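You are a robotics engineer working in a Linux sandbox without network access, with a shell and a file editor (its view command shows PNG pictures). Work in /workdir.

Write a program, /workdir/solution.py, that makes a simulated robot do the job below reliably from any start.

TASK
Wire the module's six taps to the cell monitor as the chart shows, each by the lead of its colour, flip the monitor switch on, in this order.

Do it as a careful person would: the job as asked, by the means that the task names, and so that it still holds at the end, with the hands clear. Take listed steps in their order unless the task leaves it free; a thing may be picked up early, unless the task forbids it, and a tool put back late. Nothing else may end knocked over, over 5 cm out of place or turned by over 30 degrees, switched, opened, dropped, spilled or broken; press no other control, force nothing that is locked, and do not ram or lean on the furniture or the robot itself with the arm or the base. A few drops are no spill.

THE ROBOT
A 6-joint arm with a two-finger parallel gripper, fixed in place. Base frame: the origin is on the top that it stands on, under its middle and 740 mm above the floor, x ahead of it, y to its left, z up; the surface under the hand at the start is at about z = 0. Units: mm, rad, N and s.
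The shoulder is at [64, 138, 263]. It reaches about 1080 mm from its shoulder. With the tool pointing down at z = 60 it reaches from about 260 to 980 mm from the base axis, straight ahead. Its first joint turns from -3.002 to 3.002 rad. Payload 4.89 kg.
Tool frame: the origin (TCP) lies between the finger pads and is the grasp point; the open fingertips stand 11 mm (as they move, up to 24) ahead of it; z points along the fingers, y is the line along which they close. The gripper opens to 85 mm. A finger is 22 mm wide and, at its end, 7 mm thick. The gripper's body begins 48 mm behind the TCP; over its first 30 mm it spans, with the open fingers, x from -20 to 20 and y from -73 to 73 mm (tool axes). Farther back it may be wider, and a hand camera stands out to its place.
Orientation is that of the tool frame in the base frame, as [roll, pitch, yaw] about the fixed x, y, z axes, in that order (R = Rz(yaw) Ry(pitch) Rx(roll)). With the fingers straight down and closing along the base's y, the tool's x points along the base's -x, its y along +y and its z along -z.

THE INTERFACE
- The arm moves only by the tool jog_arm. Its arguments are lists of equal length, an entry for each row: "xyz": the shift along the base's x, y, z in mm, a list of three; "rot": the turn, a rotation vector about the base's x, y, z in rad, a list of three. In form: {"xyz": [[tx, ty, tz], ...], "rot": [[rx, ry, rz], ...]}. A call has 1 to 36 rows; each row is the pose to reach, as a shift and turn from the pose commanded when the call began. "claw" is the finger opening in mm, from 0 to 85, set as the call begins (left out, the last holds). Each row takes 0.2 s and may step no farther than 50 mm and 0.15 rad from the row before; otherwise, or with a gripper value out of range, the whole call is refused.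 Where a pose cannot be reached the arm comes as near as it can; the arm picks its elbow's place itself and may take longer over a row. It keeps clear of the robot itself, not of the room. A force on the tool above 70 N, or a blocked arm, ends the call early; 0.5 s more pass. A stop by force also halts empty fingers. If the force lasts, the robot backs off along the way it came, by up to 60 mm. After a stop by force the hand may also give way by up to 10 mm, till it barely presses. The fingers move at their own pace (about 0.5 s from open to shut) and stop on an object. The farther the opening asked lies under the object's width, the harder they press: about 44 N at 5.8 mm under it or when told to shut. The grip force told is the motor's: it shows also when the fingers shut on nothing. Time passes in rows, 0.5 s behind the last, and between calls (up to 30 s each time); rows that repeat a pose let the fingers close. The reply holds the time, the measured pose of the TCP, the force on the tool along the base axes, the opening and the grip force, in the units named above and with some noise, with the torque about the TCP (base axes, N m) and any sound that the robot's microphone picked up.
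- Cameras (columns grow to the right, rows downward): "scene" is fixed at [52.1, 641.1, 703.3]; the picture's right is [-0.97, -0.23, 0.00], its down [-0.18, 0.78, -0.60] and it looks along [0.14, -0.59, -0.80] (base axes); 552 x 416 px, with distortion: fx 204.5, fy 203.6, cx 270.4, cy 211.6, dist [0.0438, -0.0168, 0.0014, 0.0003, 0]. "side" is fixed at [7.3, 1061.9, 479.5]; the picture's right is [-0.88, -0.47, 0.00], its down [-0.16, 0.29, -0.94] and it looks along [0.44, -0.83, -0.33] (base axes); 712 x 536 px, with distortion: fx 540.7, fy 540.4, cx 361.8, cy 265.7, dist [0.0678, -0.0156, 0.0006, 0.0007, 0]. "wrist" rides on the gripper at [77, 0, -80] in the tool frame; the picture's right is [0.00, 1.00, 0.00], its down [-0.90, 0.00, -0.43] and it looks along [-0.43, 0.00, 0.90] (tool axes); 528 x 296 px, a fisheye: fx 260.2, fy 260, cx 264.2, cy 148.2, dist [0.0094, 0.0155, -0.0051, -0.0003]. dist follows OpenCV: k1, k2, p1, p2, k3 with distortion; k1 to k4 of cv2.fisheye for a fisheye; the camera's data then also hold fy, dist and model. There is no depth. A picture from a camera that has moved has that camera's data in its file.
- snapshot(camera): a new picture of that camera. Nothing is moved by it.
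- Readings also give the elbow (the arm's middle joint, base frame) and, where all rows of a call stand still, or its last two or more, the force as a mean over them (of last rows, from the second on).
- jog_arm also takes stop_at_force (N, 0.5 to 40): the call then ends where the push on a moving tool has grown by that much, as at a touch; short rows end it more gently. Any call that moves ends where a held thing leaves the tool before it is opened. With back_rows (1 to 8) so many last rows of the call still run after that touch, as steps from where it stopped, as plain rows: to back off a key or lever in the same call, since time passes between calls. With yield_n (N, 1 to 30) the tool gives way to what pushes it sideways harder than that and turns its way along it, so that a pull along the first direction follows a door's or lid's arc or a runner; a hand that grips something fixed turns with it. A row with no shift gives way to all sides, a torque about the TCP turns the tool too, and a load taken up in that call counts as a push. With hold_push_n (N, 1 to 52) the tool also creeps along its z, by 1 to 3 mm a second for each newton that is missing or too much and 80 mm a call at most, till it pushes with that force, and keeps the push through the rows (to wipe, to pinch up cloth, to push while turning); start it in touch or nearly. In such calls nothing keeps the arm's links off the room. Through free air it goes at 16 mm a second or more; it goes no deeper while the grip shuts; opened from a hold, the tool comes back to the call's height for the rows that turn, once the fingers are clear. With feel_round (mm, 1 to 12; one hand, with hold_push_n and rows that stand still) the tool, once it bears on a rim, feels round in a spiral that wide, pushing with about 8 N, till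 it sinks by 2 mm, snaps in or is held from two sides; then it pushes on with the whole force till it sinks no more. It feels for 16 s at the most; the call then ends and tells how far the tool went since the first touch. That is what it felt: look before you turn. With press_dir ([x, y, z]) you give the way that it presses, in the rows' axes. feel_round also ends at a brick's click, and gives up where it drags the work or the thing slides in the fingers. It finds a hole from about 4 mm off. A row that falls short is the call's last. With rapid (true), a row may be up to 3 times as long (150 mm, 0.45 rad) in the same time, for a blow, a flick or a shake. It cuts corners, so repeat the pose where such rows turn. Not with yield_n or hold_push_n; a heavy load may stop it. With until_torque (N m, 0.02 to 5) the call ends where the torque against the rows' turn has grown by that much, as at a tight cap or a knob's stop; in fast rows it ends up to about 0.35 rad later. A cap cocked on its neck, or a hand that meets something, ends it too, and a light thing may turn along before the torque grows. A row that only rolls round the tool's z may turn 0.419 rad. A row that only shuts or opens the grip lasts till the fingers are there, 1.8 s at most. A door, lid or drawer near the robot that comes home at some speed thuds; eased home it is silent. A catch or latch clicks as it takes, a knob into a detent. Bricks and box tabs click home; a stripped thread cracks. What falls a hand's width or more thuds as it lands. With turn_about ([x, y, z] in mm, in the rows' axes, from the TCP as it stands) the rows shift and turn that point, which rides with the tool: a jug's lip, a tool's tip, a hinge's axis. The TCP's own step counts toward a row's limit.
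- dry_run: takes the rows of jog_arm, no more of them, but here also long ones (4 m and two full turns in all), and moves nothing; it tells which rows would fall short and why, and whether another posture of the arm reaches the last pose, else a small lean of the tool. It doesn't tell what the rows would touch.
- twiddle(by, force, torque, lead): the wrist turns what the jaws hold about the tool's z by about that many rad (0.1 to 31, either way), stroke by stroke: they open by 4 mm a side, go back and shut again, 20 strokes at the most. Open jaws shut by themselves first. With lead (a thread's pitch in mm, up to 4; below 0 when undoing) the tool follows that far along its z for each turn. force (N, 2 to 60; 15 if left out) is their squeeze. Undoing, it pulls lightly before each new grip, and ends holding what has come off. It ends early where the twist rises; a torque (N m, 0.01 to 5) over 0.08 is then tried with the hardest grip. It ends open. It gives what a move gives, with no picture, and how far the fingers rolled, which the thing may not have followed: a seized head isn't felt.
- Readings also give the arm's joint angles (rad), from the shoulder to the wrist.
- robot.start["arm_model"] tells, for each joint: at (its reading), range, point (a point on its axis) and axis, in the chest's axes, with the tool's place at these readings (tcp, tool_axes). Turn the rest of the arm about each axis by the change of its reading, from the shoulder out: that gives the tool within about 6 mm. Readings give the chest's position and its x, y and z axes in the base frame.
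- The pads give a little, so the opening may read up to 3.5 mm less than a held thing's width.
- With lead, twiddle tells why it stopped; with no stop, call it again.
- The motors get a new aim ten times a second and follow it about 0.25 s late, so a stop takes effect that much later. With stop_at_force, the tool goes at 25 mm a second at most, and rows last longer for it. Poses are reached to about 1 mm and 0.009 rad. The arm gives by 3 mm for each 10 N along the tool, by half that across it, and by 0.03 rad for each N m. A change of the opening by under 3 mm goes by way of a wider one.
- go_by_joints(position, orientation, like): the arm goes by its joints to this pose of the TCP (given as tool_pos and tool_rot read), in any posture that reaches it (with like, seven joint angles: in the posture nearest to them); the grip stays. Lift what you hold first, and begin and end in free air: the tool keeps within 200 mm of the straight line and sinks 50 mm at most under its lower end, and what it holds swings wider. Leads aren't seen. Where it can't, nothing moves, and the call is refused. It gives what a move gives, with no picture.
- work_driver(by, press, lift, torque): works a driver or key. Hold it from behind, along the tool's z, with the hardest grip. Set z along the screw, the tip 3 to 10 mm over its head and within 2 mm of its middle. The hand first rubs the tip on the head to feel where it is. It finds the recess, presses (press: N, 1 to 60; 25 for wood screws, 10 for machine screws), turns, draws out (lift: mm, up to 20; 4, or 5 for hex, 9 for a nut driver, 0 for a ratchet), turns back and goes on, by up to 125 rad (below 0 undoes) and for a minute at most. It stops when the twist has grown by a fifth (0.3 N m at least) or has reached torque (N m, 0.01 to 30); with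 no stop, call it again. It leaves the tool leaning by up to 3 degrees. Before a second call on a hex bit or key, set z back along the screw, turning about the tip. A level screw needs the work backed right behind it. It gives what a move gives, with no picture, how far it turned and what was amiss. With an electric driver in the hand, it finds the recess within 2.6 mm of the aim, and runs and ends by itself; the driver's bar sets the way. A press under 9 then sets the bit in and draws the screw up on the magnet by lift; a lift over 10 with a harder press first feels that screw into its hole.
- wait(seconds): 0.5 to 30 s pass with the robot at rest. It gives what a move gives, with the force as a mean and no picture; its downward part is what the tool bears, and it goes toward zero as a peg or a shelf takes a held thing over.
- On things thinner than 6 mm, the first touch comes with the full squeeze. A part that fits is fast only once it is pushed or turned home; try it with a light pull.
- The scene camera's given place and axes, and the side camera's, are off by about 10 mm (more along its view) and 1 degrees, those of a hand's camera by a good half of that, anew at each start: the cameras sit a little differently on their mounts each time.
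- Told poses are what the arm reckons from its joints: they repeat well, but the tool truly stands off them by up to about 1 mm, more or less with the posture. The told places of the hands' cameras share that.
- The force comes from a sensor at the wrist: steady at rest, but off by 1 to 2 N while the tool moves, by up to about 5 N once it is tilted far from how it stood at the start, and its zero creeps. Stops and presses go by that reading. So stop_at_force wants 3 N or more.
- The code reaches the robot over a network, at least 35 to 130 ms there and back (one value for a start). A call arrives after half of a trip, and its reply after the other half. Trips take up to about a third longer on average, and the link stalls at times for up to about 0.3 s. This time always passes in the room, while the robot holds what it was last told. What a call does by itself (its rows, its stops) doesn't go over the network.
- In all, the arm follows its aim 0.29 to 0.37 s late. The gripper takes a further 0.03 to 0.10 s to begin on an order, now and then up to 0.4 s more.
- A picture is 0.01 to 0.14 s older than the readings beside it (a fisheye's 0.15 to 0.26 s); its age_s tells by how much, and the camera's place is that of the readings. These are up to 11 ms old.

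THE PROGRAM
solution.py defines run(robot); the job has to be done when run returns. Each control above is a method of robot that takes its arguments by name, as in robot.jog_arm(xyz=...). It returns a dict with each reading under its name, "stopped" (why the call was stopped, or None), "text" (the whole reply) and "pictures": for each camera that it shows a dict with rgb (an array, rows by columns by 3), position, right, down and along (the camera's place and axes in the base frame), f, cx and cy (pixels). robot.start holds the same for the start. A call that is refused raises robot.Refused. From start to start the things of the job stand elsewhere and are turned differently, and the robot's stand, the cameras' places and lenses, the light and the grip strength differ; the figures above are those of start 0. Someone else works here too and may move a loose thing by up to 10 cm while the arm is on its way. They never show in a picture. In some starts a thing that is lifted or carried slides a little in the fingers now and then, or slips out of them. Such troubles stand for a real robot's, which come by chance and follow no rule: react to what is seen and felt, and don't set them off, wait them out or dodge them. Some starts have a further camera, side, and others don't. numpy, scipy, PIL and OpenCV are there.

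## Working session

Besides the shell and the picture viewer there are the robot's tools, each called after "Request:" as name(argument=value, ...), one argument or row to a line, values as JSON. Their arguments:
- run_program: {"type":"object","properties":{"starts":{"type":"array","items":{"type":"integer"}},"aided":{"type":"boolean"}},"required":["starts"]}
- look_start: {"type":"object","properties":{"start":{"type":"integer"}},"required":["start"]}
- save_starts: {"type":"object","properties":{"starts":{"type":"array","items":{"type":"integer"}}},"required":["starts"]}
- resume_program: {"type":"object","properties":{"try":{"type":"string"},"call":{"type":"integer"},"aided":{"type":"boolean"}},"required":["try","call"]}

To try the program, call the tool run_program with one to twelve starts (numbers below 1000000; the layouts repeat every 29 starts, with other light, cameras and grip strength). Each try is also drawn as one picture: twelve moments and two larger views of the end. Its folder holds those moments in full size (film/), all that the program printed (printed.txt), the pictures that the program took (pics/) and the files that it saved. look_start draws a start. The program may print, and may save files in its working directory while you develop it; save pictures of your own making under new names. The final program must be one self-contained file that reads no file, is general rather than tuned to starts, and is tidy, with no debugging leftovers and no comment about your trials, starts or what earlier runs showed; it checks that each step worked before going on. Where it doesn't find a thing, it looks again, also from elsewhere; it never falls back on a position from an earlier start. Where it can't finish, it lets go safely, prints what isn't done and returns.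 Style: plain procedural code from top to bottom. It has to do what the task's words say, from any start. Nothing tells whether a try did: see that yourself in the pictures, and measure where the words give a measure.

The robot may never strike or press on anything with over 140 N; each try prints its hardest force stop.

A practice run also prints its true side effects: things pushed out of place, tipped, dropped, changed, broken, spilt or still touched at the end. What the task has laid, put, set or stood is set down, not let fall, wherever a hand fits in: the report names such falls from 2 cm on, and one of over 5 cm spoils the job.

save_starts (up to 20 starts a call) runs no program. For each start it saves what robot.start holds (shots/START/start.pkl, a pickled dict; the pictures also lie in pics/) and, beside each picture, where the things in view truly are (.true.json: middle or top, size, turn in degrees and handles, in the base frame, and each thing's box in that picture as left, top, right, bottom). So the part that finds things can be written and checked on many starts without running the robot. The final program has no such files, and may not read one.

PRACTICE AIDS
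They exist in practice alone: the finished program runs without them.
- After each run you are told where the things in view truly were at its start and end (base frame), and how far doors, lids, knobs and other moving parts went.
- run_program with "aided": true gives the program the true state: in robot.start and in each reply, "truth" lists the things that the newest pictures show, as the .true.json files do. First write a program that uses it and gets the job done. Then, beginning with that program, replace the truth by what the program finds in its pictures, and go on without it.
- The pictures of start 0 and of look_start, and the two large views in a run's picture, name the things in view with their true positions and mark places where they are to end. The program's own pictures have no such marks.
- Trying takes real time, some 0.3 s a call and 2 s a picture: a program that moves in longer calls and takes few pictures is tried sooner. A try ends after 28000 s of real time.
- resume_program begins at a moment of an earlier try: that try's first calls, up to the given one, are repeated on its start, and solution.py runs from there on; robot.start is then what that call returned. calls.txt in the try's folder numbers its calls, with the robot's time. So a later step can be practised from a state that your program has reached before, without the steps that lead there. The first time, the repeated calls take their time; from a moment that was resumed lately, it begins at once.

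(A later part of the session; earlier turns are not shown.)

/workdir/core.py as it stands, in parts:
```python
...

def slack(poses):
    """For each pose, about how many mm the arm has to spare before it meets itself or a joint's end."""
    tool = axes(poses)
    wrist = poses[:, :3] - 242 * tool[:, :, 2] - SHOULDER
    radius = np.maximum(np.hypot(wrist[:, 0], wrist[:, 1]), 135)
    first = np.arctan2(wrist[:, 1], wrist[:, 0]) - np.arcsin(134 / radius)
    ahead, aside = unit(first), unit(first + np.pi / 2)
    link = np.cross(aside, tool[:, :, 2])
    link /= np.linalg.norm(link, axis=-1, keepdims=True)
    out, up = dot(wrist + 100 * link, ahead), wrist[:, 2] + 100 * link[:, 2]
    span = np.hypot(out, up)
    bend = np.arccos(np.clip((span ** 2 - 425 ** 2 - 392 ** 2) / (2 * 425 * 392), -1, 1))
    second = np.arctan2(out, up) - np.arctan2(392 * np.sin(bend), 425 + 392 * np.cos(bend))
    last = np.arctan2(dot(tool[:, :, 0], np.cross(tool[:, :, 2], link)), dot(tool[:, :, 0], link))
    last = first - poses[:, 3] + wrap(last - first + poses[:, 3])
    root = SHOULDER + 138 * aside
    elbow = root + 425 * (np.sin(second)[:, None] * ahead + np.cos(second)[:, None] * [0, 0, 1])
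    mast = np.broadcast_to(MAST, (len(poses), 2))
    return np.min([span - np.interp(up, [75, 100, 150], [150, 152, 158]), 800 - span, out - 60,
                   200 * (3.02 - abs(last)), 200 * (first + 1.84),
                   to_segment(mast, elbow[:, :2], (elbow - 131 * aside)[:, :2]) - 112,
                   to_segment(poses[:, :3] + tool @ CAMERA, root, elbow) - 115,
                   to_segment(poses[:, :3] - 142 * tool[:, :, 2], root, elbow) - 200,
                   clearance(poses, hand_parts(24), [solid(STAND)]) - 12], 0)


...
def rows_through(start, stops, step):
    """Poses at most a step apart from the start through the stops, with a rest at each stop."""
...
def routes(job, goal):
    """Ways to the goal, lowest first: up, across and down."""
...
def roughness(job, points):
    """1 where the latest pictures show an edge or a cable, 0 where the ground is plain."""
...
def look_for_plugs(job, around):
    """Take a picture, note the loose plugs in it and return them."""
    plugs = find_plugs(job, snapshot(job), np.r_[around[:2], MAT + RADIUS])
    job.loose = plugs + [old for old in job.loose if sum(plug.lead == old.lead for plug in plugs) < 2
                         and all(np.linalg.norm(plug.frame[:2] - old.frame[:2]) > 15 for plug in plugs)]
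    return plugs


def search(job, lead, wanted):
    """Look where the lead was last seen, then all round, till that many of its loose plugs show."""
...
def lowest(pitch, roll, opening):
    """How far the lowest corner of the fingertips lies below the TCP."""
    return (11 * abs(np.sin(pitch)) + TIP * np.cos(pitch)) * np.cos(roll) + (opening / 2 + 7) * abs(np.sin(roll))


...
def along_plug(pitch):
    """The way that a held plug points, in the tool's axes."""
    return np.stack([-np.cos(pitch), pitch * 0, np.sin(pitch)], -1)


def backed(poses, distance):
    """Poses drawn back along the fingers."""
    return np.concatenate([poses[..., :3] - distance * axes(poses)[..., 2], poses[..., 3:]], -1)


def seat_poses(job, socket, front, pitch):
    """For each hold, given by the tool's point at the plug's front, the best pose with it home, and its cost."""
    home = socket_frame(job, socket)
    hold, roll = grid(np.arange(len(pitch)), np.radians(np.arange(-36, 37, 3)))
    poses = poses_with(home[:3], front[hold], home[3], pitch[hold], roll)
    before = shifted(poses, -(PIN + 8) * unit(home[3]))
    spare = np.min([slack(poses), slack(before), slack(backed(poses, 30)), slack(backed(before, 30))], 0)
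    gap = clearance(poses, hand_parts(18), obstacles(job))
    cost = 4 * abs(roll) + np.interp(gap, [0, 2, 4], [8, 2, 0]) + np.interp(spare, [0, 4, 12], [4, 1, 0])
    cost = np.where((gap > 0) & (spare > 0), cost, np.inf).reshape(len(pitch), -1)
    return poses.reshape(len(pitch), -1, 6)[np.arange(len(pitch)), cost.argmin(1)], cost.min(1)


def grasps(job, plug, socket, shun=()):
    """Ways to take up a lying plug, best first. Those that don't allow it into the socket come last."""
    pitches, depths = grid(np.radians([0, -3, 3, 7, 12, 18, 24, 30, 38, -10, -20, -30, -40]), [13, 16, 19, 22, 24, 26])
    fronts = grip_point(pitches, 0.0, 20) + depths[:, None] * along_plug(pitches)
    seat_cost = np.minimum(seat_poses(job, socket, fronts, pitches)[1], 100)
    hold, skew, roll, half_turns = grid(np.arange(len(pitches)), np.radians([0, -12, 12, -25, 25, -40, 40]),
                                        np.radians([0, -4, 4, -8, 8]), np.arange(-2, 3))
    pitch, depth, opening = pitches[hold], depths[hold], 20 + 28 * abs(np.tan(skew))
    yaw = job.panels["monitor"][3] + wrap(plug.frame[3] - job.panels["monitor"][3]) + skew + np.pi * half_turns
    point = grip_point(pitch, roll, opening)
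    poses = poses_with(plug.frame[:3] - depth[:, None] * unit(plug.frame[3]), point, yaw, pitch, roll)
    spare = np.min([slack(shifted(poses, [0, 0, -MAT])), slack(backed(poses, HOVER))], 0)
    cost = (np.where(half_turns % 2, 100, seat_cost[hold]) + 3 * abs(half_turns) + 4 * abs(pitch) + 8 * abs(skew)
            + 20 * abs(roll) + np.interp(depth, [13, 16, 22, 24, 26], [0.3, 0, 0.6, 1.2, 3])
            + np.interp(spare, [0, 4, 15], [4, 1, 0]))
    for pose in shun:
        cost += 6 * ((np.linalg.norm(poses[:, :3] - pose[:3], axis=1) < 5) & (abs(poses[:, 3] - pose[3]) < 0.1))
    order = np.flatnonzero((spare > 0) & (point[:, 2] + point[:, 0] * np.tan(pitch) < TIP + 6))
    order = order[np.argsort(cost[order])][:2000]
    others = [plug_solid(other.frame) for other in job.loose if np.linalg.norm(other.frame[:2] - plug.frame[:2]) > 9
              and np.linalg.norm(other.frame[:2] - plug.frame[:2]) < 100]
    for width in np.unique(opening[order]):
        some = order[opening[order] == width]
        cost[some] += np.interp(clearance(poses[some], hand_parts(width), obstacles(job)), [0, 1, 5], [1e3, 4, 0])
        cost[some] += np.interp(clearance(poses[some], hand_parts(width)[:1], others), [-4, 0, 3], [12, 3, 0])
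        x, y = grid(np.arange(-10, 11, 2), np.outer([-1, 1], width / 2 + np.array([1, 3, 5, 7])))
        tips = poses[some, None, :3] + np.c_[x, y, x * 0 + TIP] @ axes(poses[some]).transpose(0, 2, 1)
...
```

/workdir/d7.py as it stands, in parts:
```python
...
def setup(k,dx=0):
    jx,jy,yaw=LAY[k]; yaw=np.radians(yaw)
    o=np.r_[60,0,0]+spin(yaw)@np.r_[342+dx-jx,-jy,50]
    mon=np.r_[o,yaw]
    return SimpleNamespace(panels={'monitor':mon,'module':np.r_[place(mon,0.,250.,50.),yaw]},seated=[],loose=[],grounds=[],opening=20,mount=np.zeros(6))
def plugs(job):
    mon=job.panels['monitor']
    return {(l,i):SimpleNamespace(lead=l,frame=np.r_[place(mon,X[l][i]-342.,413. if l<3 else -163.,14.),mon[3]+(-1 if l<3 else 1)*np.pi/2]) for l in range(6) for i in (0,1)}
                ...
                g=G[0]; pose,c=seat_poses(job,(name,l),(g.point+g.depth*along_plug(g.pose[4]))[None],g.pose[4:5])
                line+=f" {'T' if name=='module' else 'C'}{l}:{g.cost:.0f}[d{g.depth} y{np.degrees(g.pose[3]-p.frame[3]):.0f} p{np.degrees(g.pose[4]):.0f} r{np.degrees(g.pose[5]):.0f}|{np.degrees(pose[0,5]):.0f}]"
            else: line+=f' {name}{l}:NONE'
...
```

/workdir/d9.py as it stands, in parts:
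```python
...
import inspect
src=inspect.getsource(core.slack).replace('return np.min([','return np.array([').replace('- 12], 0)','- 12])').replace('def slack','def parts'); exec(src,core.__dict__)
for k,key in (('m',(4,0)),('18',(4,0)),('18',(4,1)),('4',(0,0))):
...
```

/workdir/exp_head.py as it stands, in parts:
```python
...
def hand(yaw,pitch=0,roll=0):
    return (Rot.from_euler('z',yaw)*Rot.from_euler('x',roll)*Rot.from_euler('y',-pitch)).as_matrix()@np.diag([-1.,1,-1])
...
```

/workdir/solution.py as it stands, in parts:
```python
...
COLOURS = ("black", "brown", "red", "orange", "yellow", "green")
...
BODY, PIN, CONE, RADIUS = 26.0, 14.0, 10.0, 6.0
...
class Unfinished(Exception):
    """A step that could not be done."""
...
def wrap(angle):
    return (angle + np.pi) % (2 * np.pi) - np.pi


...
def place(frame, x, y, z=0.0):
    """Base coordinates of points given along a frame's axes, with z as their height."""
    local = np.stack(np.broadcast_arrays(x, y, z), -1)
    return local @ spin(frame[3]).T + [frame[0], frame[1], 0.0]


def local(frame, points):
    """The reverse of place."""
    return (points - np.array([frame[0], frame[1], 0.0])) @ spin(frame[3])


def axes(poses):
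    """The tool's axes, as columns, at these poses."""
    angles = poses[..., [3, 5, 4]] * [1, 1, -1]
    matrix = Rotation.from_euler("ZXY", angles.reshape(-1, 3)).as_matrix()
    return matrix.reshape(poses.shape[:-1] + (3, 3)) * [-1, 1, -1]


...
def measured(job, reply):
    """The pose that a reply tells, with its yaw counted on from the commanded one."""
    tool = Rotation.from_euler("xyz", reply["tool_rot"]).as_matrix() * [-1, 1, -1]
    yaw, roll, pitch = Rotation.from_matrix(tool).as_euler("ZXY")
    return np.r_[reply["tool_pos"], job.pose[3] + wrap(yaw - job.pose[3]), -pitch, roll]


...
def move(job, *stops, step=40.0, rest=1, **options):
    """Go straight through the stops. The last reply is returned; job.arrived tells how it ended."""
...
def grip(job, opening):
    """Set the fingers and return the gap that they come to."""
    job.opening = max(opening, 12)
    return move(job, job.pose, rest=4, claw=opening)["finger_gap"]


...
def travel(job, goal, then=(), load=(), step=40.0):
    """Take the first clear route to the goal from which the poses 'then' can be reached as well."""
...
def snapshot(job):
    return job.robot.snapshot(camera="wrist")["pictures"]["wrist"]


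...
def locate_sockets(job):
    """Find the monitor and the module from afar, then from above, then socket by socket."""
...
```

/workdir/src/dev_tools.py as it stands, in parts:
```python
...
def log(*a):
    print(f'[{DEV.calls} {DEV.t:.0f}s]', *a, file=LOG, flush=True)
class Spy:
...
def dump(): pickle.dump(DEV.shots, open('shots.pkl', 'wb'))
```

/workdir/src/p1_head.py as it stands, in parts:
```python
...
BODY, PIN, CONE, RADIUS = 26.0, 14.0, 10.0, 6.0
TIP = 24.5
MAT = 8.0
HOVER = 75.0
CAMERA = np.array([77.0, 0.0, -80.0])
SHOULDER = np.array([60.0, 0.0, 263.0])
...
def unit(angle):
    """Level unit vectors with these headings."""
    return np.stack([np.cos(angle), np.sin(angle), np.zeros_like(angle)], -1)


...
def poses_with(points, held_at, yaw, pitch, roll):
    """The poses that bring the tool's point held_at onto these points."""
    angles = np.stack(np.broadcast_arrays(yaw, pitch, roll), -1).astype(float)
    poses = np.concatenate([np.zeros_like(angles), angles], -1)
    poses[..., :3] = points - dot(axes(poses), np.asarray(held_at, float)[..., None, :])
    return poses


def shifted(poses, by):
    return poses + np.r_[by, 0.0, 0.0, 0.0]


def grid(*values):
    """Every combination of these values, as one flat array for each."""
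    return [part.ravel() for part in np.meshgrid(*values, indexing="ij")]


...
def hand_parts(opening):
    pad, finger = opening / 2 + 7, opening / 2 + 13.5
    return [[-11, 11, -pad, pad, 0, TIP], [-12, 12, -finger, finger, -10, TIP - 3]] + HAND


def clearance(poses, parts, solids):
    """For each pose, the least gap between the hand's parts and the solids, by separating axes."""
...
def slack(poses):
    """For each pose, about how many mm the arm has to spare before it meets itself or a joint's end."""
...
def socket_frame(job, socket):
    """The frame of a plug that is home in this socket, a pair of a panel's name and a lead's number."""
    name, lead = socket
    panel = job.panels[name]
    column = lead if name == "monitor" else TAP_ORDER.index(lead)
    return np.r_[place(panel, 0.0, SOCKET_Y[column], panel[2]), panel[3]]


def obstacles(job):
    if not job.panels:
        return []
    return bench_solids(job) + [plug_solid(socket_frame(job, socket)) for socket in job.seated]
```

```bash
cd /workdir && python - <<'E'
s=open('/workdir/src/p6_plan.py').read()
a=s.index('def seat_poses'); b=s.index('def grasps')
s=s[:a]+'''def seat_poses(job, socket, front, pitch):
    """For each hold, given by the tool's point at the plug's front: poses with the plug home, and their costs."""
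    home = socket_frame(job, socket)
    hold, roll = grid(np.arange(len(pitch)), np.radians(np.arange(-44, 53, 2)))
    poses = poses_with(home[:3], front[hold], home[3], pitch[hold], roll)
    before = shifted(poses, -(PIN + STANDOFF) * unit(home[3]))
    spare = np.min([slack(poses), slack(before), slack(backed(poses, 15)), slack(backed(before, 15))], 0)
    gap = clearance(poses, hand_parts(RELEASE), obstacles(job))
    cost = (3 * abs(roll) + np.interp(gap, [-1.5, 0, 2, 5], [20, 9, 3, 0], left=np.inf)
            + np.interp(spare, [-3, 0, 4, 12], [20, 6, 1.5, 0], left=np.inf))
    return poses.reshape(len(pitch), -1, 6), cost.reshape(len(pitch), -1)


'''+s[b:]
s=s.replace("seat_poses(job, socket, fronts, pitches)[1], 100)","seat_poses(job, socket, fronts, pitches)[1].min(1), 100)")
s=s.replace("np.radians([0, -3, 3, 7, 12, 18, 24, 30, 38, -10, -20, -30, -40])","np.radians([-48, -40, -30, -20, -10, -4, -2, 0, 3, 7, 12, 18, 24, 30, 38])")
s=s.replace("np.radians([0, -12, 12, -25, 25, -40, 40])","np.radians([0, -12, 12, -25, 25, -40, 40, -55, 55])")
s=s.replace("20 + 28 * abs(np.tan(skew))","20 + 28 * abs(skew)")
s=s.replace("np.radians([0, -4, 4, -8, 8])","np.radians([0, -4, 4, -8, 8, -12, 12])")
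s=s.replace("    order = np.flatnonzero((spare > 0) & (point[:, 2] + point[:, 0] * np.tan(pitch) < TIP + 6))\n","    order = np.flatnonzero((spare > 0) & (bite > 1.5))\n")
s=s.replace("    for pose in shun:","    bite = (RADIUS - 0.7 - (opening / 2 + 7) * abs(np.sin(roll))) / np.cos(roll)\n    for pose in shun:")
open('/workdir/src/p6_plan.py','w').write(s)
s=open('/workdir/src/p1_head.py').read()
s=s.replace("HOVER = 75.0\n","HOVER = 70.0\nSTANDOFF = 5.0\nRELEASE = 16.0\n")
open('/workdir/src/p1_head.py','w').write(s)
s=open('/workdir/d7.py').read()
s=s.replace("pose[0,5]","pose[0,c[0].argmin(),5]")
open('/workdir/d7.py','w').write(s)
E
cat src/p[1-6]_*.py > core.py && python d7.py
```

```text
layout 0 [342.   0.  50.   0.]
 T0:2[d19 y0 p3 r0|0] C0:3[d22 y0 p3 r0|-22] T1:2[d19 y0 p3 r0|0] C1:6[d22 y0 p0 r0|-26] T2:2[d19 y0 p3 r0|0] C2:11[d24 y0 p-2 r0|-30] C3:9[d19 y0 p7 r0|36] T3:2[d19 y0 p3 r0|0] C4:4[d19 y0 p7 r0|30] T4:7[d19 y0 p3 r12|0] C5:5[d22 y0 p3 r-4|18] T5:3[d22 y0 p3 r0|-4] 0.5s
layout 2 [342.  50.  50.   0.]
 T0:2[d19 y0 p3 r0|0] C0:3[d22 y0 p3 r0|-10] T1:2[d19 y0 p3 r0|0] C1:4[d22 y0 p3 r0|-18] T2:2[d19 y0 p3 r0|0] C2:5[d24 y0 p0 r0|-22] C3:8[d22 y0 p0 r0|-28] T3:3[d19 y0 p12 r0|0] C4:8[d19 y0 p12 r4|52] T4:8[d19 y0 p12 r12|0] C5:5[d22 y0 p3 r-4|28] T5:2[d19 y0 p7 r0|0] 0.5s
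layout 7 [342. 150.  50.   0.]
 T0:2[d19 y0 p3 r0|0] C0:2[d19 y0 p7 r0|0] T1:2[d19 y0 p3 r0|0] C1:2[d19 y0 p7 r0|0] T2:2[d19 y0 p3 r0|0] C2:3[d22 y0 p3 r0|-4] C3:4[d22 y0 p3 r4|-10] T3:5[d22 y0 p30 r0|0] C4:21[d16 y25 p18 r8|-32] T4:10[d22 y12 p38 r8|0] C5:7[d24 y0 p0 r-4|52] T5:2[d19 y0 p7 r0|0] 0.5s
layout 4 [ 342. -550.   50.    0.]
 T0:8[d22 y0 p-4 r-12|0] C0:13[d22 y-55 p38 r0|0] T1:2[d19 y0 p3 r0|0] C1:2[d19 y0 p7 r0|0] T2:2[d22 y0 p-2 r0|0] C2:6[d22 y0 p3 r-8|0] C3:3[d22 y0 p3 r0|0] T3:4[d19 y-12 p3 r0|0] C4:4[d19 y-12 p7 r0|0] T4:4[d19 y-12 p3 r0|0] C5:4[d19 y0 p7 r-4|0] T5:2[d19 y0 p7 r0|0] 0.5s
layout m [ 277.8 -206.5   50.    -0.8]
 T0:2[d19 y0 p3 r0|0] C0:3[d22 y0 p3 r0|-14] T1:2[d19 y0 p3 r0|0] C1:4[d24 y0 p0 r0|-18] T2:2[d19 y0 p3 r0|0] C2:6[d22 y0 p0 r0|-26] C3:11[d26 y0 p-2 r0|-28] T3:4[d22 y0 p0 r4|0] C4:9[d24 y0 p0 r12|22] T4:22[d22 y-305 p30 r4|0] C5:5[d24 y0 p0 r-4|10] T5:2[d22 y0 p3 r0|0] 0.5s
layout 18 [ 242.4 -241.8   50.    -0.8]
 T0:2[d19 y0 p3 r0|0] C0:4[d22 y0 p3 r0|-28] T1:2[d19 y0 p3 r0|0] C1:5[d24 y0 p0 r0|28] T2:2[d19 y0 p3 r0|0] C2:4[d22 y0 p3 r0|24] C3:9[d24 y0 p-2 r4|8] T3:7[d22 y0 p-2 r12|0] C4:106[d16 y0 p-20 r8|-44] T4:113[d24 y-55 p-30 r0|-44] C5:5[d24 y0 p0 r-4|4] T5:4[d22 y0 p3 r0|-8] 0.6s
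layout 3 [419.2  65.1  50.    0.8]
 T0:2[d22 y0 p0 r0|0] C0:3[d22 y0 p3 r0|6] T1:4[d22 y0 p3 r0|-32] C1:2[d22 y0 p3 r0|0] T2:2[d22 y0 p-2 r0|-2] C2:2[d19 y0 p7 r0|0] C3:2[d19 y0 p7 r0|0] T3:4[d22 y0 p3 r0|28] C4:2[d19 y0 p7 r0|0] T4:5[d22 y-12 p-4 r0|-4] C5:4[d19 y0 p7 r-4|0] T5:3[d22 y0 p3 r0|22] 0.5s
```

```bash
cd /workdir && cat > src/p7_handle.py <<'E'
# ---------------------------------------------------------------- handling a plug

def settle(job, pose):
    """Take out what the arm misses of this pose."""
    for _ in range(2):
        miss = pose - measured(job, job.reading)
        if np.linalg.norm(miss * [1, 1, 1, 50, 50, 50]) > 0.4:
            move(job, job.pose + miss, rest=2)


def touch(job, goal, force=4.0):
    """Creep toward the goal till something is met; return the pose reached."""
    return measured(job, move(job, goal, step=2.0, stop_at_force=force))


def holding(job):
    """Whether the fingers are shut on the body of a plug."""
    return 10.0 < job.reading["finger_gap"] < 13.0


def hover_over(job, plug, socket, shun):
    """Bring the open fingers over a plug, following it if it has moved. Returns the plug and the grasp."""
    for _ in range(5):
        ways = grasps(job, plug, socket, shun)
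        grasp = next((way for way in ways[:24:2] if travel(job, backed(way.pose, HOVER), then=[way.pose])), None)
        if grasp is None:
            break
        grip(job, grasp.opening)
        mine = [seen for seen in look_for_plugs(job, plug.frame) if seen.lead == plug.lead]
        before = plug.frame
        plug = min(mine, key=lambda seen: np.linalg.norm(seen.frame[:2] - before[:2]), default=None)
        if plug is None:
            break
        turn = wrap(plug.frame[3] - before[3])
        if np.linalg.norm(plug.frame[:2] - before[:2]) < 5 and abs(turn) < 0.1:
            grasp.pose[3] += turn
            return plug, grasp
    return None, None


def take_up(job, plug, socket, shun):
    """Grip a lying plug and lift it. Returns how it is held, or None."""
    plug, grasp = hover_over(job, plug, socket, shun)
    if grasp is None:
        return None
    shun.append(grasp.pose)

    def pose_on(ground):
        front = plug.eye + (plug.frame[:3] - plug.eye) * (ground + RADIUS - plug.eye[2]) / (plug.frame[2] - plug.eye[2])
        return poses_with(front - grasp.depth * unit(plug.frame[3]), grasp.point, *grasp.pose[3:])

    high, low = pose_on(MAT), pose_on(0.0)
    move(job, high + (high - low) * 2, step=20.0)
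    reached = touch(job, high + (low - high) * 1.5)
    ground = reached[2] - lowest(reached[4], reached[5], grasp.opening)
    if -2.5 < ground < MAT + 2.5:
        move(job, pose_on(ground), step=3.0, rest=2)
        settle(job, pose_on(ground))
        grip(job, 0)
        move(job, shifted(job.pose, [0, 0, 8]), backed(shifted(job.pose, [0, 0, 8]), 30), step=12.0)
        if holding(job):
            job.loose.remove(plug)
            front = grasp.point + grasp.sense * grasp.depth * along_plug(grasp.pose[4])
            return SimpleNamespace(front=front, pitch=grasp.pose[4], sense=grasp.sense, fits=grasp.fits,
                                   origin=plug.frame, yaw=grasp.pose[3], lead=plug.lead)
        touch(job, pose_on(ground))
        grip(job, grasp.opening)
    move(job, backed(job.pose, 40))
    return None


def load_of(hold):
    """The box round a held plug, in the tool's axes."""
    ends = hold.front + hold.sense * np.array([[PIN], [-BODY - CONE]]) * along_plug(hold.pitch)
    return [np.c_[ends.min(0) - [0, 4, 4], ends.max(0) + [0, 4, 4]].ravel()]


def set_down(job, hold):
    """Lay the held plug on plain ground near where it came from, within easy reach of an upright hand."""
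    x, y, turn, roll = grid(*2 * [np.arange(-135.0, 136.0, 15.0)], np.radians(np.arange(-60, 61, 15)),
                            np.radians([0, -6, 6]))
    fronts, heading = place(hold.origin, x, y, MAT + RADIUS), hold.origin[3] + turn
    heading = job.panels["monitor"][3] + wrap(heading - job.panels["monitor"][3])
    yaw = hold.yaw + wrap(heading + (hold.sense < 0) * np.pi - hold.yaw)
    poses = poses_with(fronts, hold.front, yaw, hold.pitch, roll)
    later = poses_with(fronts, [-22.0, 0.0, 19.0], heading, 0.0, 0.0)
    easy = np.minimum(slack(later), slack(backed(later, HOVER)))
    cost = np.hypot(x, y) / 40 + 2 * abs(turn) + 15 * abs(roll) + np.interp(easy, [-40, 0, 25], [30, 8, 0])
    order = np.flatnonzero(np.minimum(slack(poses), slack(backed(poses, 40))) > 2)
    order = order[np.argsort(cost[order])][:1500]
    for some, parts in ((poses, hand_parts(24) + load_of(hold)), (later, hand_parts(20))):
        order = order[clearance(some[order], parts, obstacles(job)) > 5]
    along, aside = grid(np.arange(-45.0, 16.0, 3.0), np.arange(-18.0, 19.0, 3.0))
    ground = (fronts[order, None] + along[:, None] * unit(heading[order])[:, None]
              + aside[:, None] * unit(heading[order] + np.pi / 2)[:, None])
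    order = order[np.argsort(cost[order] + 40 * roughness(job, ground).mean(1))] if len(order) else order
    for k in order[:20:2]:
        if travel(job, backed(poses[k], 40), then=[poses[k]], load=load_of(hold), step=25.0):
            move(job, shifted(poses[k], [0, 0, 12]), step=15.0)
            job.loose.insert(0, SimpleNamespace(lead=hold.lead, frame=np.r_[fronts[k], heading[k]]))
            break
    let_go(job)


def let_go(job):
    """Lower the hand till it or its load touches, open it and draw it back."""
    touch(job, np.r_[job.pose[:2], lowest(job.pose[4], job.pose[5], 12) - 3, job.pose[3:]])
    move(job, shifted(job.pose, [0, 0, 1]))
    grip(job, 22)
    move(job, backed(job.pose, 40), step=15.0)


def push_home(job, seat):
    """Press the held plug on into its socket; tell whether it snapped in."""
    ahead = unit(seat[3])
    reply = move(job, shifted(seat, 8 * ahead), step=1.5, stop_at_force=15.0)
    return "snap" in reply["text"]


def plug_in(job, hold, socket):
    """Carry the held plug to its socket and push it home. Tells whether it is in."""
    seats, costs = (values[0] for values in seat_poses(job, socket, hold.front[None], np.array([hold.pitch])))
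    ahead = unit(seats[0, 3])
    for seat in seats[np.argsort(costs)[:min(6, np.isfinite(costs).sum())]]:
        before = shifted(seat, -(PIN + STANDOFF) * ahead)
        if travel(job, before, then=[seat], load=load_of(hold), step=25.0):
            break
    else:
        return False
    if not holding(job):
        return False
    settle(job, before)
    PROBE(job, 'before', socket, hold, seat)
    for attempt in range(2):
        reached = touch(job, shifted(job.pose, (PIN + STANDOFF + 3) * ahead), 5.0)
        PROBE(job, 'touch', socket, hold, seat)
        if (reached - seat)[:3] @ ahead < -9:
            move(job, job.pose, rest=3, hold_push_n=8.0, feel_round=4.0 + 3 * attempt, press_dir=ahead.tolist())
            PROBE(job, 'felt', socket, hold, seat)
            tip = hold.front + PIN * along_plug(hold.pitch)
            straight = poses_with(job.pose[:3] + axes(job.pose) @ tip, tip, *seat[3:])
            move(job, straight, step=2.0)
        snapped = push_home(job, shifted(job.pose, ((seat - job.pose)[:3] @ ahead) * ahead))
        PROBE(job, 'pushed', socket, hold, seat)
        if snapped:
            grip(job, RELEASE)
            move(job, backed(job.pose, 15), step=8.0)
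            job.seated.append(socket)
            return True
        move(job, shifted(job.pose, ((before - job.pose)[:3] @ ahead) * ahead), before, step=5.0)
    return False


def wire(job, socket, choose, wanted):
    """Put a loose plug of the socket's lead into it."""
    shun = []
    for _ in range(8):
        hold = take_up(job, choose(search(job, socket[1], wanted)), socket, shun)
        if hold and hold.fits and plug_in(job, hold, socket):
            return
        if hold and holding(job):
            set_down(job, hold)
        elif job.opening < 20:
            grip(job, 20)
    raise Unfinished(f"the {COLOURS[socket[1]]} plug would not go into the {socket[0]}")


E
cat > src/t2.py <<'E'
def tplugs(job, lead):
    out=[]
    for t in DEV.truth or []:
        if t['name']==COLOURS[lead]+' plug':
            h=np.radians(t['yaw']+90); out.append((local(job.panels['monitor'],np.array(t['centre'])+11*unit(h)).round().tolist(), round(np.degrees(wrap(h-job.panels['monitor'][3]))), t.get('tilt')))
    return out
def PROBE(job, what, socket, hold, seat):
    m=measured(job,job.reading); e=local(np.r_[0,0,0,seat[3]],m[:3]-seat[:3]); r=job.reading
    log('  ',what,'at',e,'rot',np.degrees(m[3:]-seat[3:]).round(1),'F',local(np.r_[0,0,0,seat[3]],np.array(r['contact_force'])).round(),'gap',r['finger_gap'])
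    if what in DEV.snaps:
        DEV.tag=(what,socket,hold); snapshot(job); log('      truth',tplugs(job,socket[1])); DEV.tag=None
DEV.snaps=('before',)
def traced(name, show):
    old=globals()[name]
    def new(job,*a,**k):
        r=old(job,*a,**k); show(job,r,*a); return r
    globals()[name]=new
def fr(job,f): return np.r_[local(job.panels['monitor'],f[:3])[:2],np.degrees(wrap(f[3]-job.panels['monitor'][3]))].round(1)
traced('search',lambda job,r,lead,w: log('search',COLOURS[lead],[(fr(job,p.frame).tolist(),round(p.match,2)) for p in r],'truth',tplugs(job,lead)))
traced('hover_over',lambda job,r,*a: log(' hover',None if r[0] is None else (fr(job,r[0].frame).tolist(),round(r[0].match,2),'d',int(r[1].depth),'ypr',np.degrees(r[1].pose[3:]-[r[0].frame[3],0,0]).round().tolist(),'cost',round(r[1].cost,1))))
traced('take_up',lambda job,r,*a: log(' take_up',bool(r),'gap',job.reading['finger_gap']))
traced('plug_in',lambda job,r,hold,s: log(' plug_in',s,r,'roll',round(np.degrees(job.pose[5]))))
traced('set_down',lambda job,r,hold: log(' set_down',fr(job,job.loose[0].frame)))
traced('travel',lambda job,r,goal,*a: r or log('   no route',fr(job,goal),goal[2:].round(2)))
def run(robot):
    robot = Spy(robot)
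    joints = robot.start["joint angles"]
    job = SimpleNamespace(robot=robot, panels={}, seated=[], loose=[], grounds=[], mount=np.zeros(6), opening=85, pose=np.r_[0, 0, 0, joints[0] - joints[6], 0, 0])
    job.pose = measured(job, robot.start); DEV.job = job
    try:
        locate_sockets(job)
        mon = job.panels['monitor']; log('monitor',mon*[1,1,1,57.3],local(mon,job.panels['module'][:3]))
        grip(job, 20)
        for lead in range(6):
            first, second = ('module','monitor') if lead<3 else ('monitor','module')
            wire(job,(first,lead),lambda plugs:max(plugs,key=lambda p:local(mon,p.frame[:3])[0]),2)
            wire(job,(second,lead),lambda plugs:plugs[0],1)
    except Exception: log(traceback.format_exc())
    dump()
E
cat src/p[1-7]_*.py src/dev_tools.py src/t2.py > solution.py && python -c "import solution"
```

```text
(no output)
```

Request:
run_program(
  starts=[0],
  aided=true,
)

```text
start 0: the program ran to its end; ended at 540 s after 319 calls; force stops 0; side effects: sl orange lead b is still touched; picture: runs/015_start0/film.png
truly, at the start (base frame, mm): black lead middle [240.0, 561.0, 10.0]; black plug middle [220.0, 424.0, 14.0], turned -180.0 degrees; black plug middle [260.0, 424.0, 14.0], turned 180.0 degrees; brown lead middle [384.0, 561.0, 10.0]; brown plug middle [364.0, 424.0, 14.0], turned -180.0 degrees; brown plug middle [404.0, 424.0, 14.0], turned 180.0 degrees; red lead middle [312.0, 561.0, 10.0]; red plug middle [292.0, 424.0, 14.0], turned -180.0 degrees; red plug middle [332.0, 424.0, 14.0], turned 180.0 degrees; orange lead middle [312.0, -311.0, 10.0]; orange plug middle [292.0, -174.0, 14.0], turned 0.0 degrees; orange plug middle [332.0, -174.0, 14.0], turned 0.0 degrees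; yellow lead middle [240.0, -311.0, 10.0]; yellow plug middle [220.0, -174.0, 14.0], turned 0.0 degrees; yellow plug middle [260.0, -174.0, 14.0], turned 0.0 degrees; green lead middle [384.0, -311.0, 10.0]
truly, at the end (base frame, mm): black lead middle [215.0, 213.0, 23.0]; black plug middle [332.0, 85.0, 50.0], turned -91.0 degrees; black plug middle [334.0, 334.0, 50.0], turned -90.0 degrees; brown lead middle [220.0, 144.0, 30.0]; brown plug middle [331.0, 51.0, 50.0], turned 85.0 degrees; brown plug middle [333.0, 232.0, 50.0], turned -90.0 degrees; red lead middle [253.0, 159.0, 42.0]; red plug middle [331.0, 17.0, 50.0], turned -91.0 degrees; red plug middle [334.0, 300.0, 50.0], turned -90.0 degrees; orange lead middle [346.0, -290.0, 20.0]; orange plug middle [291.0, -175.0, 14.0], turned 5.0 degrees; orange plug middle [321.0, -154.0, 51.0], turned 4.0 degrees; yellow lead middle [240.0, -311.0, 10.0]; yellow plug middle [220.0, -174.0, 14.0], turned 0.0 degrees; yellow plug middle [260.0, -174.0, 14.0], turned 0.0 degrees; green lead middle [384.0, -311.0, 10.0]
```

```bash
cd /workdir && cut -c1-230 runs/015_start0/log.txt | head -120
```

```text
[24 26s] monitor [342.55   0.28  49.54  -0.48] [  0.33 250.69  49.82]
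[28 32s] search black [([-85.1, 413.9, -89.4], np.float64(0.81)), ([-125.2, 413.3, -89.9], np.float64(0.79))] truth [([-126.0, 412.0, 14.0], -90, 90), ([-86.0, 412.0, 14.0], -90, 90)]
[32 36s]  hover ([-85.6, 414.0, -89.5], np.float64(0.84), 'd', 19, 'ypr', [-360.0, 3.0, 0.0], 'cost', np.float64(0.5))
[39 49s]  take_up True gap 11.6
[43 56s]    before at [-18.71  -0.22   0.14] rot [ 0.3  0.4 -0.2] F [ 0.  0. -0.] gap 11.6
[44 56s]       truth [([-126.0, 410.0, 14.0], -70, 90), ([-16.0, 336.0, 51.0], 0, 91)]
[45 58s]    touch at [-10.71  -0.84  -0.76] rot [ 0.   0.4 -0.4] F [ 3. -1. -1.] gap 11.2
[46 70s]     ['heard: snap', 'stopped in row 3: it sank and bears again, or is held from two sides; the commanded pose i']
[46 70s]    felt at [-2.29 -2.96 -0.36] rot [ 1.6 -1.9  2.7] F [0. 0. 0.] gap 11.2
[48 73s]    pushed at [-1.91 -1.06 -1.16] rot [ 0.3 -0.5  0.2] F [-0. -0.  0.] gap 11.2
[49 75s]     ['heard: pop']
[50 77s]    touch at [-10.81  -0.84  -1.46] rot [-0.4 -0.1 -0.2] F [ 1. -0. -2.] gap 11.2
[51 85s]     ['stopped in row 3: it sank and bears again, or is held from two sides; the commanded pose i']
[51 85s]    felt at [-5.71 -0.69 -1.96] rot [-1.   0.1  1.5] F [-0. -1.  0.] gap 11.6
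[53 88s]     ['heard: snap']
[53 88s]    pushed at [-1.71 -0.95 -1.36] rot [ 0.1 -0.4 -0. ] F [-0. -1. -0.] gap 11.6
[55 91s]  plug_in ('module', 0) True roll 0
[58 94s] search black [([-126.0, 412.1, -69.7], np.float64(0.84))] truth [([-126.0, 410.0, 14.0], -70, 90), ([-0.0, 335.0, 50.0], -1, 91)]
[62 99s]  hover ([-126.2, 412.7, -69.1], np.float64(0.88), 'd', 19, 'ypr', [-360.0, 7.0, 0.0], 'cost', np.float64(2.3))
[69 111s]  take_up True gap 11.6
[73 119s]    before at [-19.68  -0.03  -0.14] rot [-0.5  0.4  0.2] F [-0.  0. -1.] gap 11.6
[74 119s]       truth [([-19.0, 84.0, 50.0], -1, 91), ([-0.0, 335.0, 50.0], -1, 91)]
[75 121s]    touch at [-9.68 -0.45 -0.24] rot [-0.5  0.6  0.2] F [ 3.  0. -2.] gap 11.6
[76 133s]     ['heard: snap', 'stopped in row 3: it sank and bears again, or is held from two sides; the commanded pose i']
[76 133s]    felt at [-2.08  0.11  0.66] rot [-0.2 -0.6 -1.3] F [-1.  1. -1.] gap 11.6
[78 136s]    pushed at [-0.68 -0.28  0.76] rot [ 0.2 -0.4 -0.2] F [-1.  0. -1.] gap 11.6
[79 138s]     ['heard: pop']
[80 140s]    touch at [-13.08  -0.28   0.26] rot [-0.3  0.5 -0.1] F [ 0.  1. -0.] gap 11.6
[81 148s]     ['stopped in row 3: it sank and bears again, or is held from two sides; the commanded pose i']
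[81 148s]    felt at [-4.28 -0.61  0.76] rot [-1.4 -0.7  2.8] F [ 0. -0. -1.] gap 11.6
[83 151s]     ['heard: snap']
[83 151s]    pushed at [-0.58 -0.47  0.26] rot [-0.  -0.6  0.2] F [-2. -0. -1.] gap 11.6
[85 154s]  plug_in ('monitor', 0) True roll -26
[88 159s] search brown [([18.2, 414.4, -89.4], np.float64(0.82)), ([58.2, 414.7, -89.4], np.float64(0.8))] truth [([18.0, 413.0, 14.0], -90, 90), ([58.0, 413.0, 14.0], -90, 90)]
[92 163s]  hover ([58.7, 414.8, -89.4], np.float64(0.79), 'd', 19, 'ypr', [-360.0, 3.0, 0.0], 'cost', np.float64(2.4))
[99 175s]  take_up True gap 11.2
[103 184s]    before at [-18.85  -0.12  -0.96] rot [ 0.2 -0.  -0.1] F [ 0. -0.  0.] gap 11.6
[104 184s]       truth [([16.0, 439.0, 14.0], 164, 88), ([-17.0, 233.0, 49.0], -1, 90)]
[105 186s]    touch at [-14.24  -0.48  -0.76] rot [ 0.2  0.1 -0.1] F [-0. -1.  1.] gap 11.6
[106 190s]     ['stopped in row 3: it sank and bears again, or is held from two sides; the commanded pose i']
[106 190s]    felt at [-6.24 -0.7   0.24] rot [-0.1 -0.5 -0.4] F [-0. -1. -0.] gap 11.6
[108 193s]     ['heard: snap']
[108 193s]    pushed at [-1.14 -1.05  0.14] rot [-0.2 -0.6  0.2] F [-0. -0. -0.] gap 11.6
[110 196s]  plug_in ('module', 1) True roll 0
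[113 200s] search brown [([38.0, 433.0, -21.0], np.float64(0.83))] truth [([16.0, 439.0, 14.0], 161, 88), ([-0.0, 233.0, 50.0], -1, 90)]
[117 205s]  hover ([38.0, 433.3, -21.1], np.float64(0.81), 'd', 22, 'ypr', [-360.0, 0.0, 0.0], 'cost', np.float64(16.5))
[124 217s]  take_up True gap 11.6
[128 227s]    before at [-18.45  -0.23  -0.1 ] rot [-0.4  0.1 -0.2] F [-0.  0. -1.] gap 11.2
[129 227s]       truth [([-42.0, 49.0, 50.0], -174, 88), ([-0.0, 233.0, 50.0], -1, 90)]
[130 229s]    touch at [-11.25  -0.17   1.  ] rot [-0.4  0.1 -0.2] F [-0.  1. -1.] gap 11.2
[131 237s]     ['stopped in row 3: it sank and bears again, or is held from two sides; the commanded pose i']
[131 237s]    felt at [-2.64 -1.   -2.3 ] rot [-0.8 -1.2 -0.6] F [-0. -1. -0.] gap 11.6
[133 239s]    pushed at [-3.13 -2.1  -2.4 ] rot [ 0.3 -0.3  0.1] F [-1.  0. -1.] gap 11.2
[135 243s]    touch at [-12.94  -0.59  -1.  ] rot [-0.   0.1  0.2] F [-2. -0. -1.] gap 11.2
[136 247s]     ['stopped in row 3: it sank and bears again, or is held from two sides; the commanded pose i']
[136 247s]    felt at [-4.13 -1.61 -1.9 ] rot [ 0.  -0.7 -0.1] F [-1.  0. -1.] gap 11.2
[138 250s]    pushed at [-2.53 -2.   -2.  ] rot [-0.1  0.   0.1] F [ 2.  1. -2.] gap 11.2
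[139 252s]  plug_in ('monitor', 1) False roll -26
[146 267s]  set_down [ 48.8 461.3 -21.1]
[149 270s] search brown [([50.6, 466.6, 0.5], np.float64(0.81))] truth [([29.0, 465.0, 14.0], -179, 89), ([-0.0, 232.0, 50.0], 0, 90)]
[153 275s]  hover ([50.7, 467.0, -0.1], np.float64(0.81), 'd', 22, 'ypr', [0.0, 0.0, 0.0], 'cost', np.float64(4.5))
[160 288s]  take_up True gap 11.6
[164 297s]    before at [-18.44  -0.43   0.  ] rot [ 0.1 -0.   0. ] F [-0. -0. -1.] gap 11.2
[165 297s]       truth [([-41.0, 50.0, 49.0], -180, 90), ([-0.0, 232.0, 50.0], 0, 90)]
[166 299s]    touch at [-12.14  -0.28  -0.1 ] rot [ 0.1 -0.   0. ] F [-1. -1. -0.] gap 11.2
[167 307s]     ['stopped in row 3: it sank and bears again, or is held from two sides; the commanded pose i']
[167 307s]    felt at [-2.84 -0.3   1.2 ] rot [-0.9 -1.   1.7] F [-1. -1. -1.] gap 11.6
[169 310s]     ['heard: snap']
[169 310s]    pushed at [ 0.96 -0.67  0.4 ] rot [ 0.1 -0.4 -0.1] F [-0. -1. -1.] gap 11.6
[171 313s]  plug_in ('monitor', 1) True roll -26
[174 317s] search red [([-53.4, 413.1, -89.4], np.float64(0.93)), ([-13.6, 413.5, -89.4], np.float64(0.92))] truth [([-54.0, 412.0, 14.0], -90, 90), ([-14.0, 413.0, 14.0], -90, 90)]
[178 322s]  hover ([-13.8, 413.6, -89.4], np.float64(0.9), 'd', 19, 'ypr', [-360.0, 3.0, 0.0], 'cost', np.float64(0.5))
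[185 334s]  take_up True gap 11.6
[188 341s]    before at [-19.19  -0.12   0.24] rot [-0.1  0.1  0.2] F [0. 0. 1.] gap 11.6
[189 341s]       truth [([-30.0, 441.0, 14.0], 22, 90), ([-19.0, 301.0, 50.0], -1, 90)]
[190 343s]    touch at [-12.38  -0.86  -0.26] rot [-0.2  0.1  0.1] F [ 1. -3.  0.] gap 11.6
[191 346s]     ['stopped in row 3: it sank and bears again, or is held from two sides; the commanded pose i']
[191 346s]    felt at [-4.88 -1.39  0.44] rot [ 0.4 -1.1  0.4] F [-0. -0.  0.] gap 11.6
[193 349s]     ['heard: snap']
[193 349s]    pushed at [-0.28 -1.14 -0.06] rot [ 0.1 -0.5  0.1] F [-1. -0.  0.] gap 11.6
[195 352s]  plug_in ('module', 2) True roll 0
[198 355s] search red [([-28.8, 442.8, 23.2], np.float64(0.92))] truth [([-30.0, 442.0, 14.0], 22, 90), ([-0.0, 301.0, 50.0], -1, 89)]
[202 362s]  hover ([-29.5, 442.9, 22.6], np.float64(0.91), 'd', 24, 'ypr', [0.0, -2.0, 0.0], 'cost', np.float64(21.6))
[207 372s]  take_up True gap 11.2
[211 380s]    before at [-19.57  -0.12  -0.29] rot [ 0.5 -0.2 -0.3] F [-0.  0. -1.] gap 11.2
[212 380s]       truth [([-20.0, 18.0, 50.0], 0, 90), ([-0.0, 300.0, 50.0], 0, 90)]
[213 382s]    touch at [-10.97  -0.55  -0.19] rot [ 0.2 -0.1 -0.5] F [ 0. -3. -1.] gap 11.6
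[214 385s]     ['stopped in row 3: it sank and bears again, or is held from two sides; the commanded pose i']
[214 385s]    felt at [-4.07 -0.8   0.71] rot [ 0.8 -1.4 -0.2] F [-1.  0. -1.] gap 11.6
[216 388s]     ['heard: snap']
[216 388s]    pushed at [ 0.33 -0.56  0.01] rot [ 0.  -0.5 -0.1] F [-2.  0.  0.] gap 11.6
[218 391s]  plug_in ('monitor', 2) True roll -30
[224 400s] search orange [([-8.4, -162.0, 90.3], np.float64(0.92)), ([-48.7, -162.8, 90.3], np.float64(0.92))] truth [([-49.0, -164.0, 14.0], 90, 90), ([-9.0, -163.0, 14.0], 90, 90)]
[228 405s]  hover ([-9.0, -162.5, 90.3], np.float64(0.9), 'd', 19, 'ypr', [-0.0, 7.0, 0.0], 'cost', np.float64(9.1))
[235 418s]  take_up True gap 11.6
[235 418s]    no route [-39.1 -29.    0. ] [66.01 -0.01  0.12  0.63]
[235 418s]    no route [-39.1 -28.4   0. ] [66.42 -0.01  0.12  0.59]
[235 418s]    no route [-39.1 -29.5   0. ] [65.58 -0.01  0.12  0.66]
[235 418s]  plug_in ('monitor', 3) False roll 0
[242 429s]  set_down [ -38.2 -297.6   90.3]
[245 431s] search orange [([-50.3, -163.9, 97.0], np.float64(0.91)), ([-50.2, -294.1, 129.6], np.float64(0.81))] truth [([-50.0, -165.0, 14.0], 96, 90), ([-50.0, -295.0, 14.0], 131, 88)]
[249 437s]  hover ([-50.2, -295.4, 130.4], np.float64(0.81), 'd', 16, 'ypr', [-40.0, 7.0, 0.0], 'cost', np.float64(14.8))
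[256 450s]  take_up True gap 11.2
[256 450s]    no route [-36.1 -29.    0. ] [66.01 -0.01  0.12  0.63]
[256 450s]    no route [-36.1 -28.4   0. ] [66.42 -0.01  0.12  0.59]
[256 450s]  plug_in ('monitor', 3) False roll 0
[263 460s]  set_down [ -14.3 -245.1  100.4]
[266 462s] search orange [([-15.3, -242.8, 104.5], np.float64(0.93)), ([-50.7, -164.5, 97.7], np.float64(0.91))] truth [([-51.0, -166.0, 14.0], 97, 90), ([-16.0, -245.0, 14.0], 104, 88)]
[270 468s]  hover ([-15.8, -243.8, 104.5], np.float64(0.89), 'd', 19, 'ypr', [-0.0, 7.0, 0.0], 'cost', np.float64(9.5))
[277 481s]  take_up True gap 11.2
[277 481s]    no route [-39.1 -29.    0. ] [66.01 -0.01  0.12  0.63]
[277 481s]    no route [-39.1 -28.4   0. ] [66.42 -0.01  0.12  0.59]
[277 481s]    no route [-39.1 -29.5   0. ] [65.58 -0.01  0.12  0.66]
[277 481s]  plug_in ('monitor', 3) False roll 0
[284 490s]  set_down [ -16.3 -182.   104.5]
[287 493s] search orange [([-15.3, -182.1, 94.6], np.float64(0.92)), ([-50.7, -164.6, 98.3], np.float64(0.92))] truth [([-51.0, -166.0, 14.0], 97, 90), ([-16.0, -183.0, 14.0], 94, 90)]
[291 498s]  hover ([-16.0, -182.6, 94.6], np.float64(0.9), 'd', 19, 'ypr', [-0.0, 7.0, 0.0], 'cost', np.float64(9.1))
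[298 510s]  take_up True gap 11.2
[298 510s]    no route [-39.1 -29.    0. ] [66.01 -0.01  0.12  0.63]
[298 510s]    no route [-39.1 -28.4   0. ] [66.42 -0.01  0.12  0.59]
```

View /workdir/runs/015_start0/film.png

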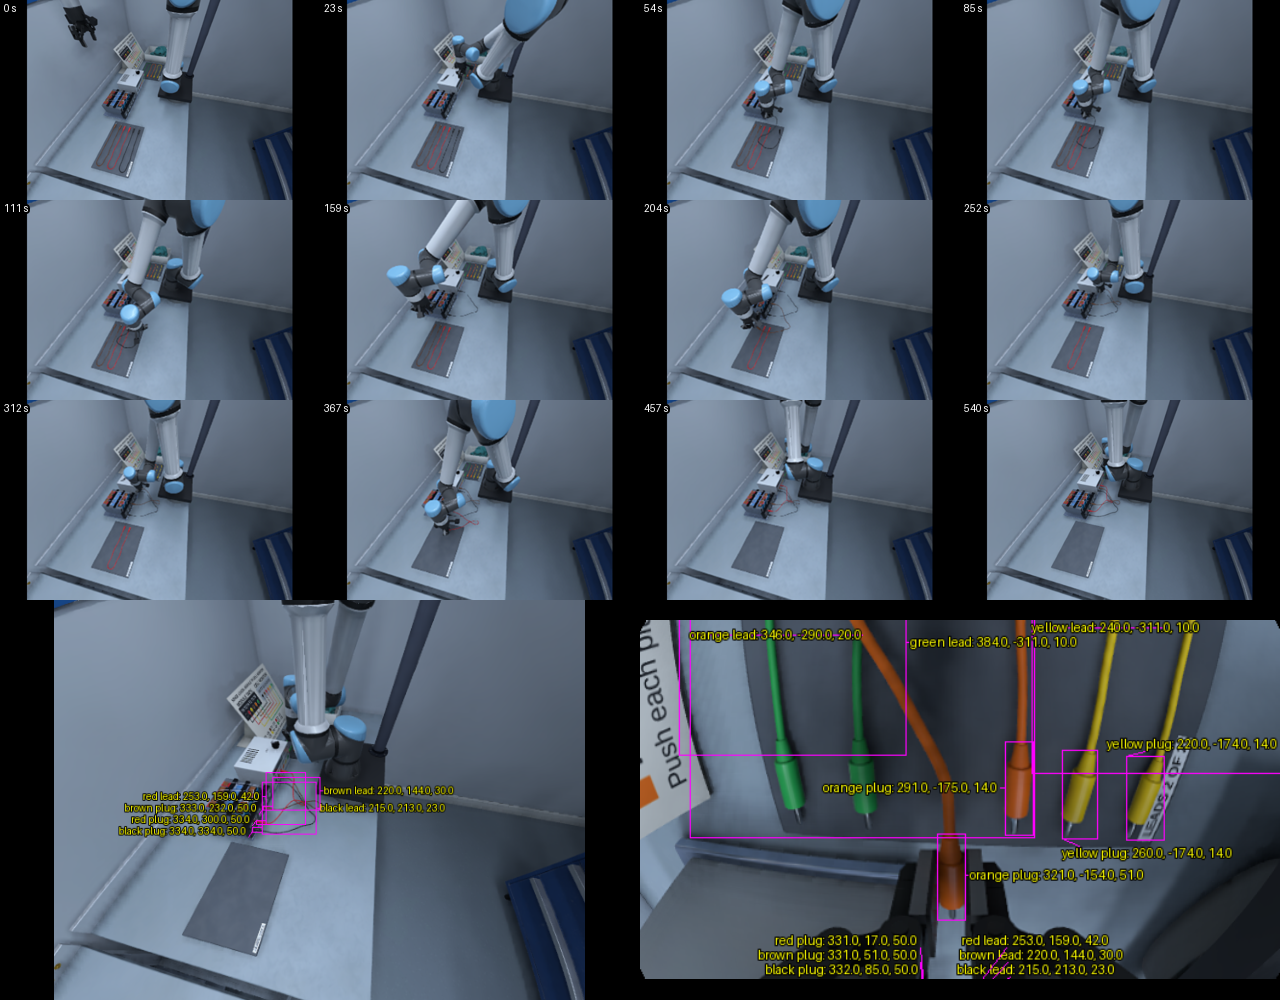

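```bash
cd /workdir; tail -12 runs/015_start0/log.txt | cut -c1-200; cat src/p[1-7]_*.py > core.py; cat > d10.py <<'E'
from d7 import *
import inspect
src=inspect.getsource(core.slack).replace('return np.min([','return np.array([').replace('- 12], 0)','- 12])').replace('def slack','def parts'); exec(src,core.__dict__)
job=setup('0'); job.seated=[(n,l) for l in range(3) for n in ('monitor','module')]; job.opening=12
g=np.r_[place(job.panels['monitor'],-39.1,-29.,66.),0,.12,.63]
for dz in (0,10,20,30,45,80,120):
    p=shifted(g,[0,0,dz])[None]; print(dz,core.parts(p)[:,0].round(),clearance(p,hand_parts(12),obstacles(job)))
job.pose=np.r_[321,-170,70,1.57,.12,0]
for stops in list(routes(job,g))[:12]:
    rows=rows_through(job.pose,stops,12.); A=core.parts(rows); c=clearance(rows,hand_parts(12),obstacles(job))
    print(len(stops),stops[0][2].round(),A.min(1).round(),A.min(0).argmin(),len(rows),c.min().round(1),c.argmin())
E
python d10.py
```

```text
  File "solution.py", line 937, in run
    wire(job,(first,lead),lambda plugs:max(plugs,key=lambda p:local(mon,p.frame[:3])[0]),2)
    ~~~~^^^^^^^^^^^^^^^^^^^^^^^^^^^^^^^^^^^^^^^^^^^^^^^^^^^^^^^^^^^^^^^^^^^^^^^^^^^^^^^^^^^
  File "solution.py", line 869, in wire
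    hold = take_up(job, choose(search(job, socket[1], wanted)), socket, shun)
  File "solution.py", line 917, in new
    r=old(job,*a,**k); show(job,r,*a); return r
  File "solution.py", line 773, in take_up
    job.loose.remove(plug)
    ~~~~~~~~~~~~~~~~^^^^^^
ValueError: The truth value of an array with more than one element is ambiguous. Use a.any() or a.all()

0 [ 11. 639.  94. 355. 131. 104.  73.   8.  32.] [2.9]
10 [ 15. 635.  94. 355. 131. 113.  66.   5.  33.] [12.9]
20 [ 19. 631.  94. 355. 131. 124.  59.   1.  35.] [22.8]
30 [ 23. 627.  94. 355. 131. 135.  52.  -2.  36.] [24.6]
45 [ 29. 620.  94. 355. 131. 154.  43.  -5.  47.] [24.6]
80 [ 45. 599.  94. 355. 131. 194.  24.  -9.  82.] [24.6]
120 [ 71. 571.  94. 355. 131. 231.  12.  -5. 122.] [35.7]
3 110.0 [ 11. 564.  94.  75. 131. 104.  43.  -5.  32.] 19 26 -1.7 13
6 110.0 [ 11. 576.  94.  75. 131. 104.  43.  -5.  32.] 23 30 2.9 28
6 110.0 [ 11. 535.  94.  75. 131. 104.  43.  -5.  32.] 25 32 -28.4 18
6 110.0 [ 11. 439.  94.  75. 131. 104.  43.  -5.  32.] 38 45 -44.6 31
6 110.0 [ 11. 341.  94.  75. 131. 104.  43.  -5.  32.] 56 63 -128.6 27
3 150.0 [ 11. 544.  94.  75. 131. 104.  23.  -9.  32.] 22 32 2.9 30
6 150.0 [ 11. 554.  94.  75. 131. 104.  23.  -9.  32.] 26 36 2.9 34
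6 150.0 [ 11. 517.  94.  75. 131. 104.  23.  -9.  32.] 28 38 -4.2 21
6 150.0 [ 11. 425.  94.  75. 131. 104.  23.  -9.  32.] 41 51 -35.6 21
6 150.0 [ 11. 330.  94.  75. 131. 104.  23.  -9.  32.] 59 69 -119.4 32
3 190.0 [ 11. 519.  94.  75. 131. 104.  12.  -9.  32.] 30 39 2.9 37
6 190.0 [ 11. 528.  94.  75. 131. 104.  12.  -9.  32.] 34 43 2.9 41
```

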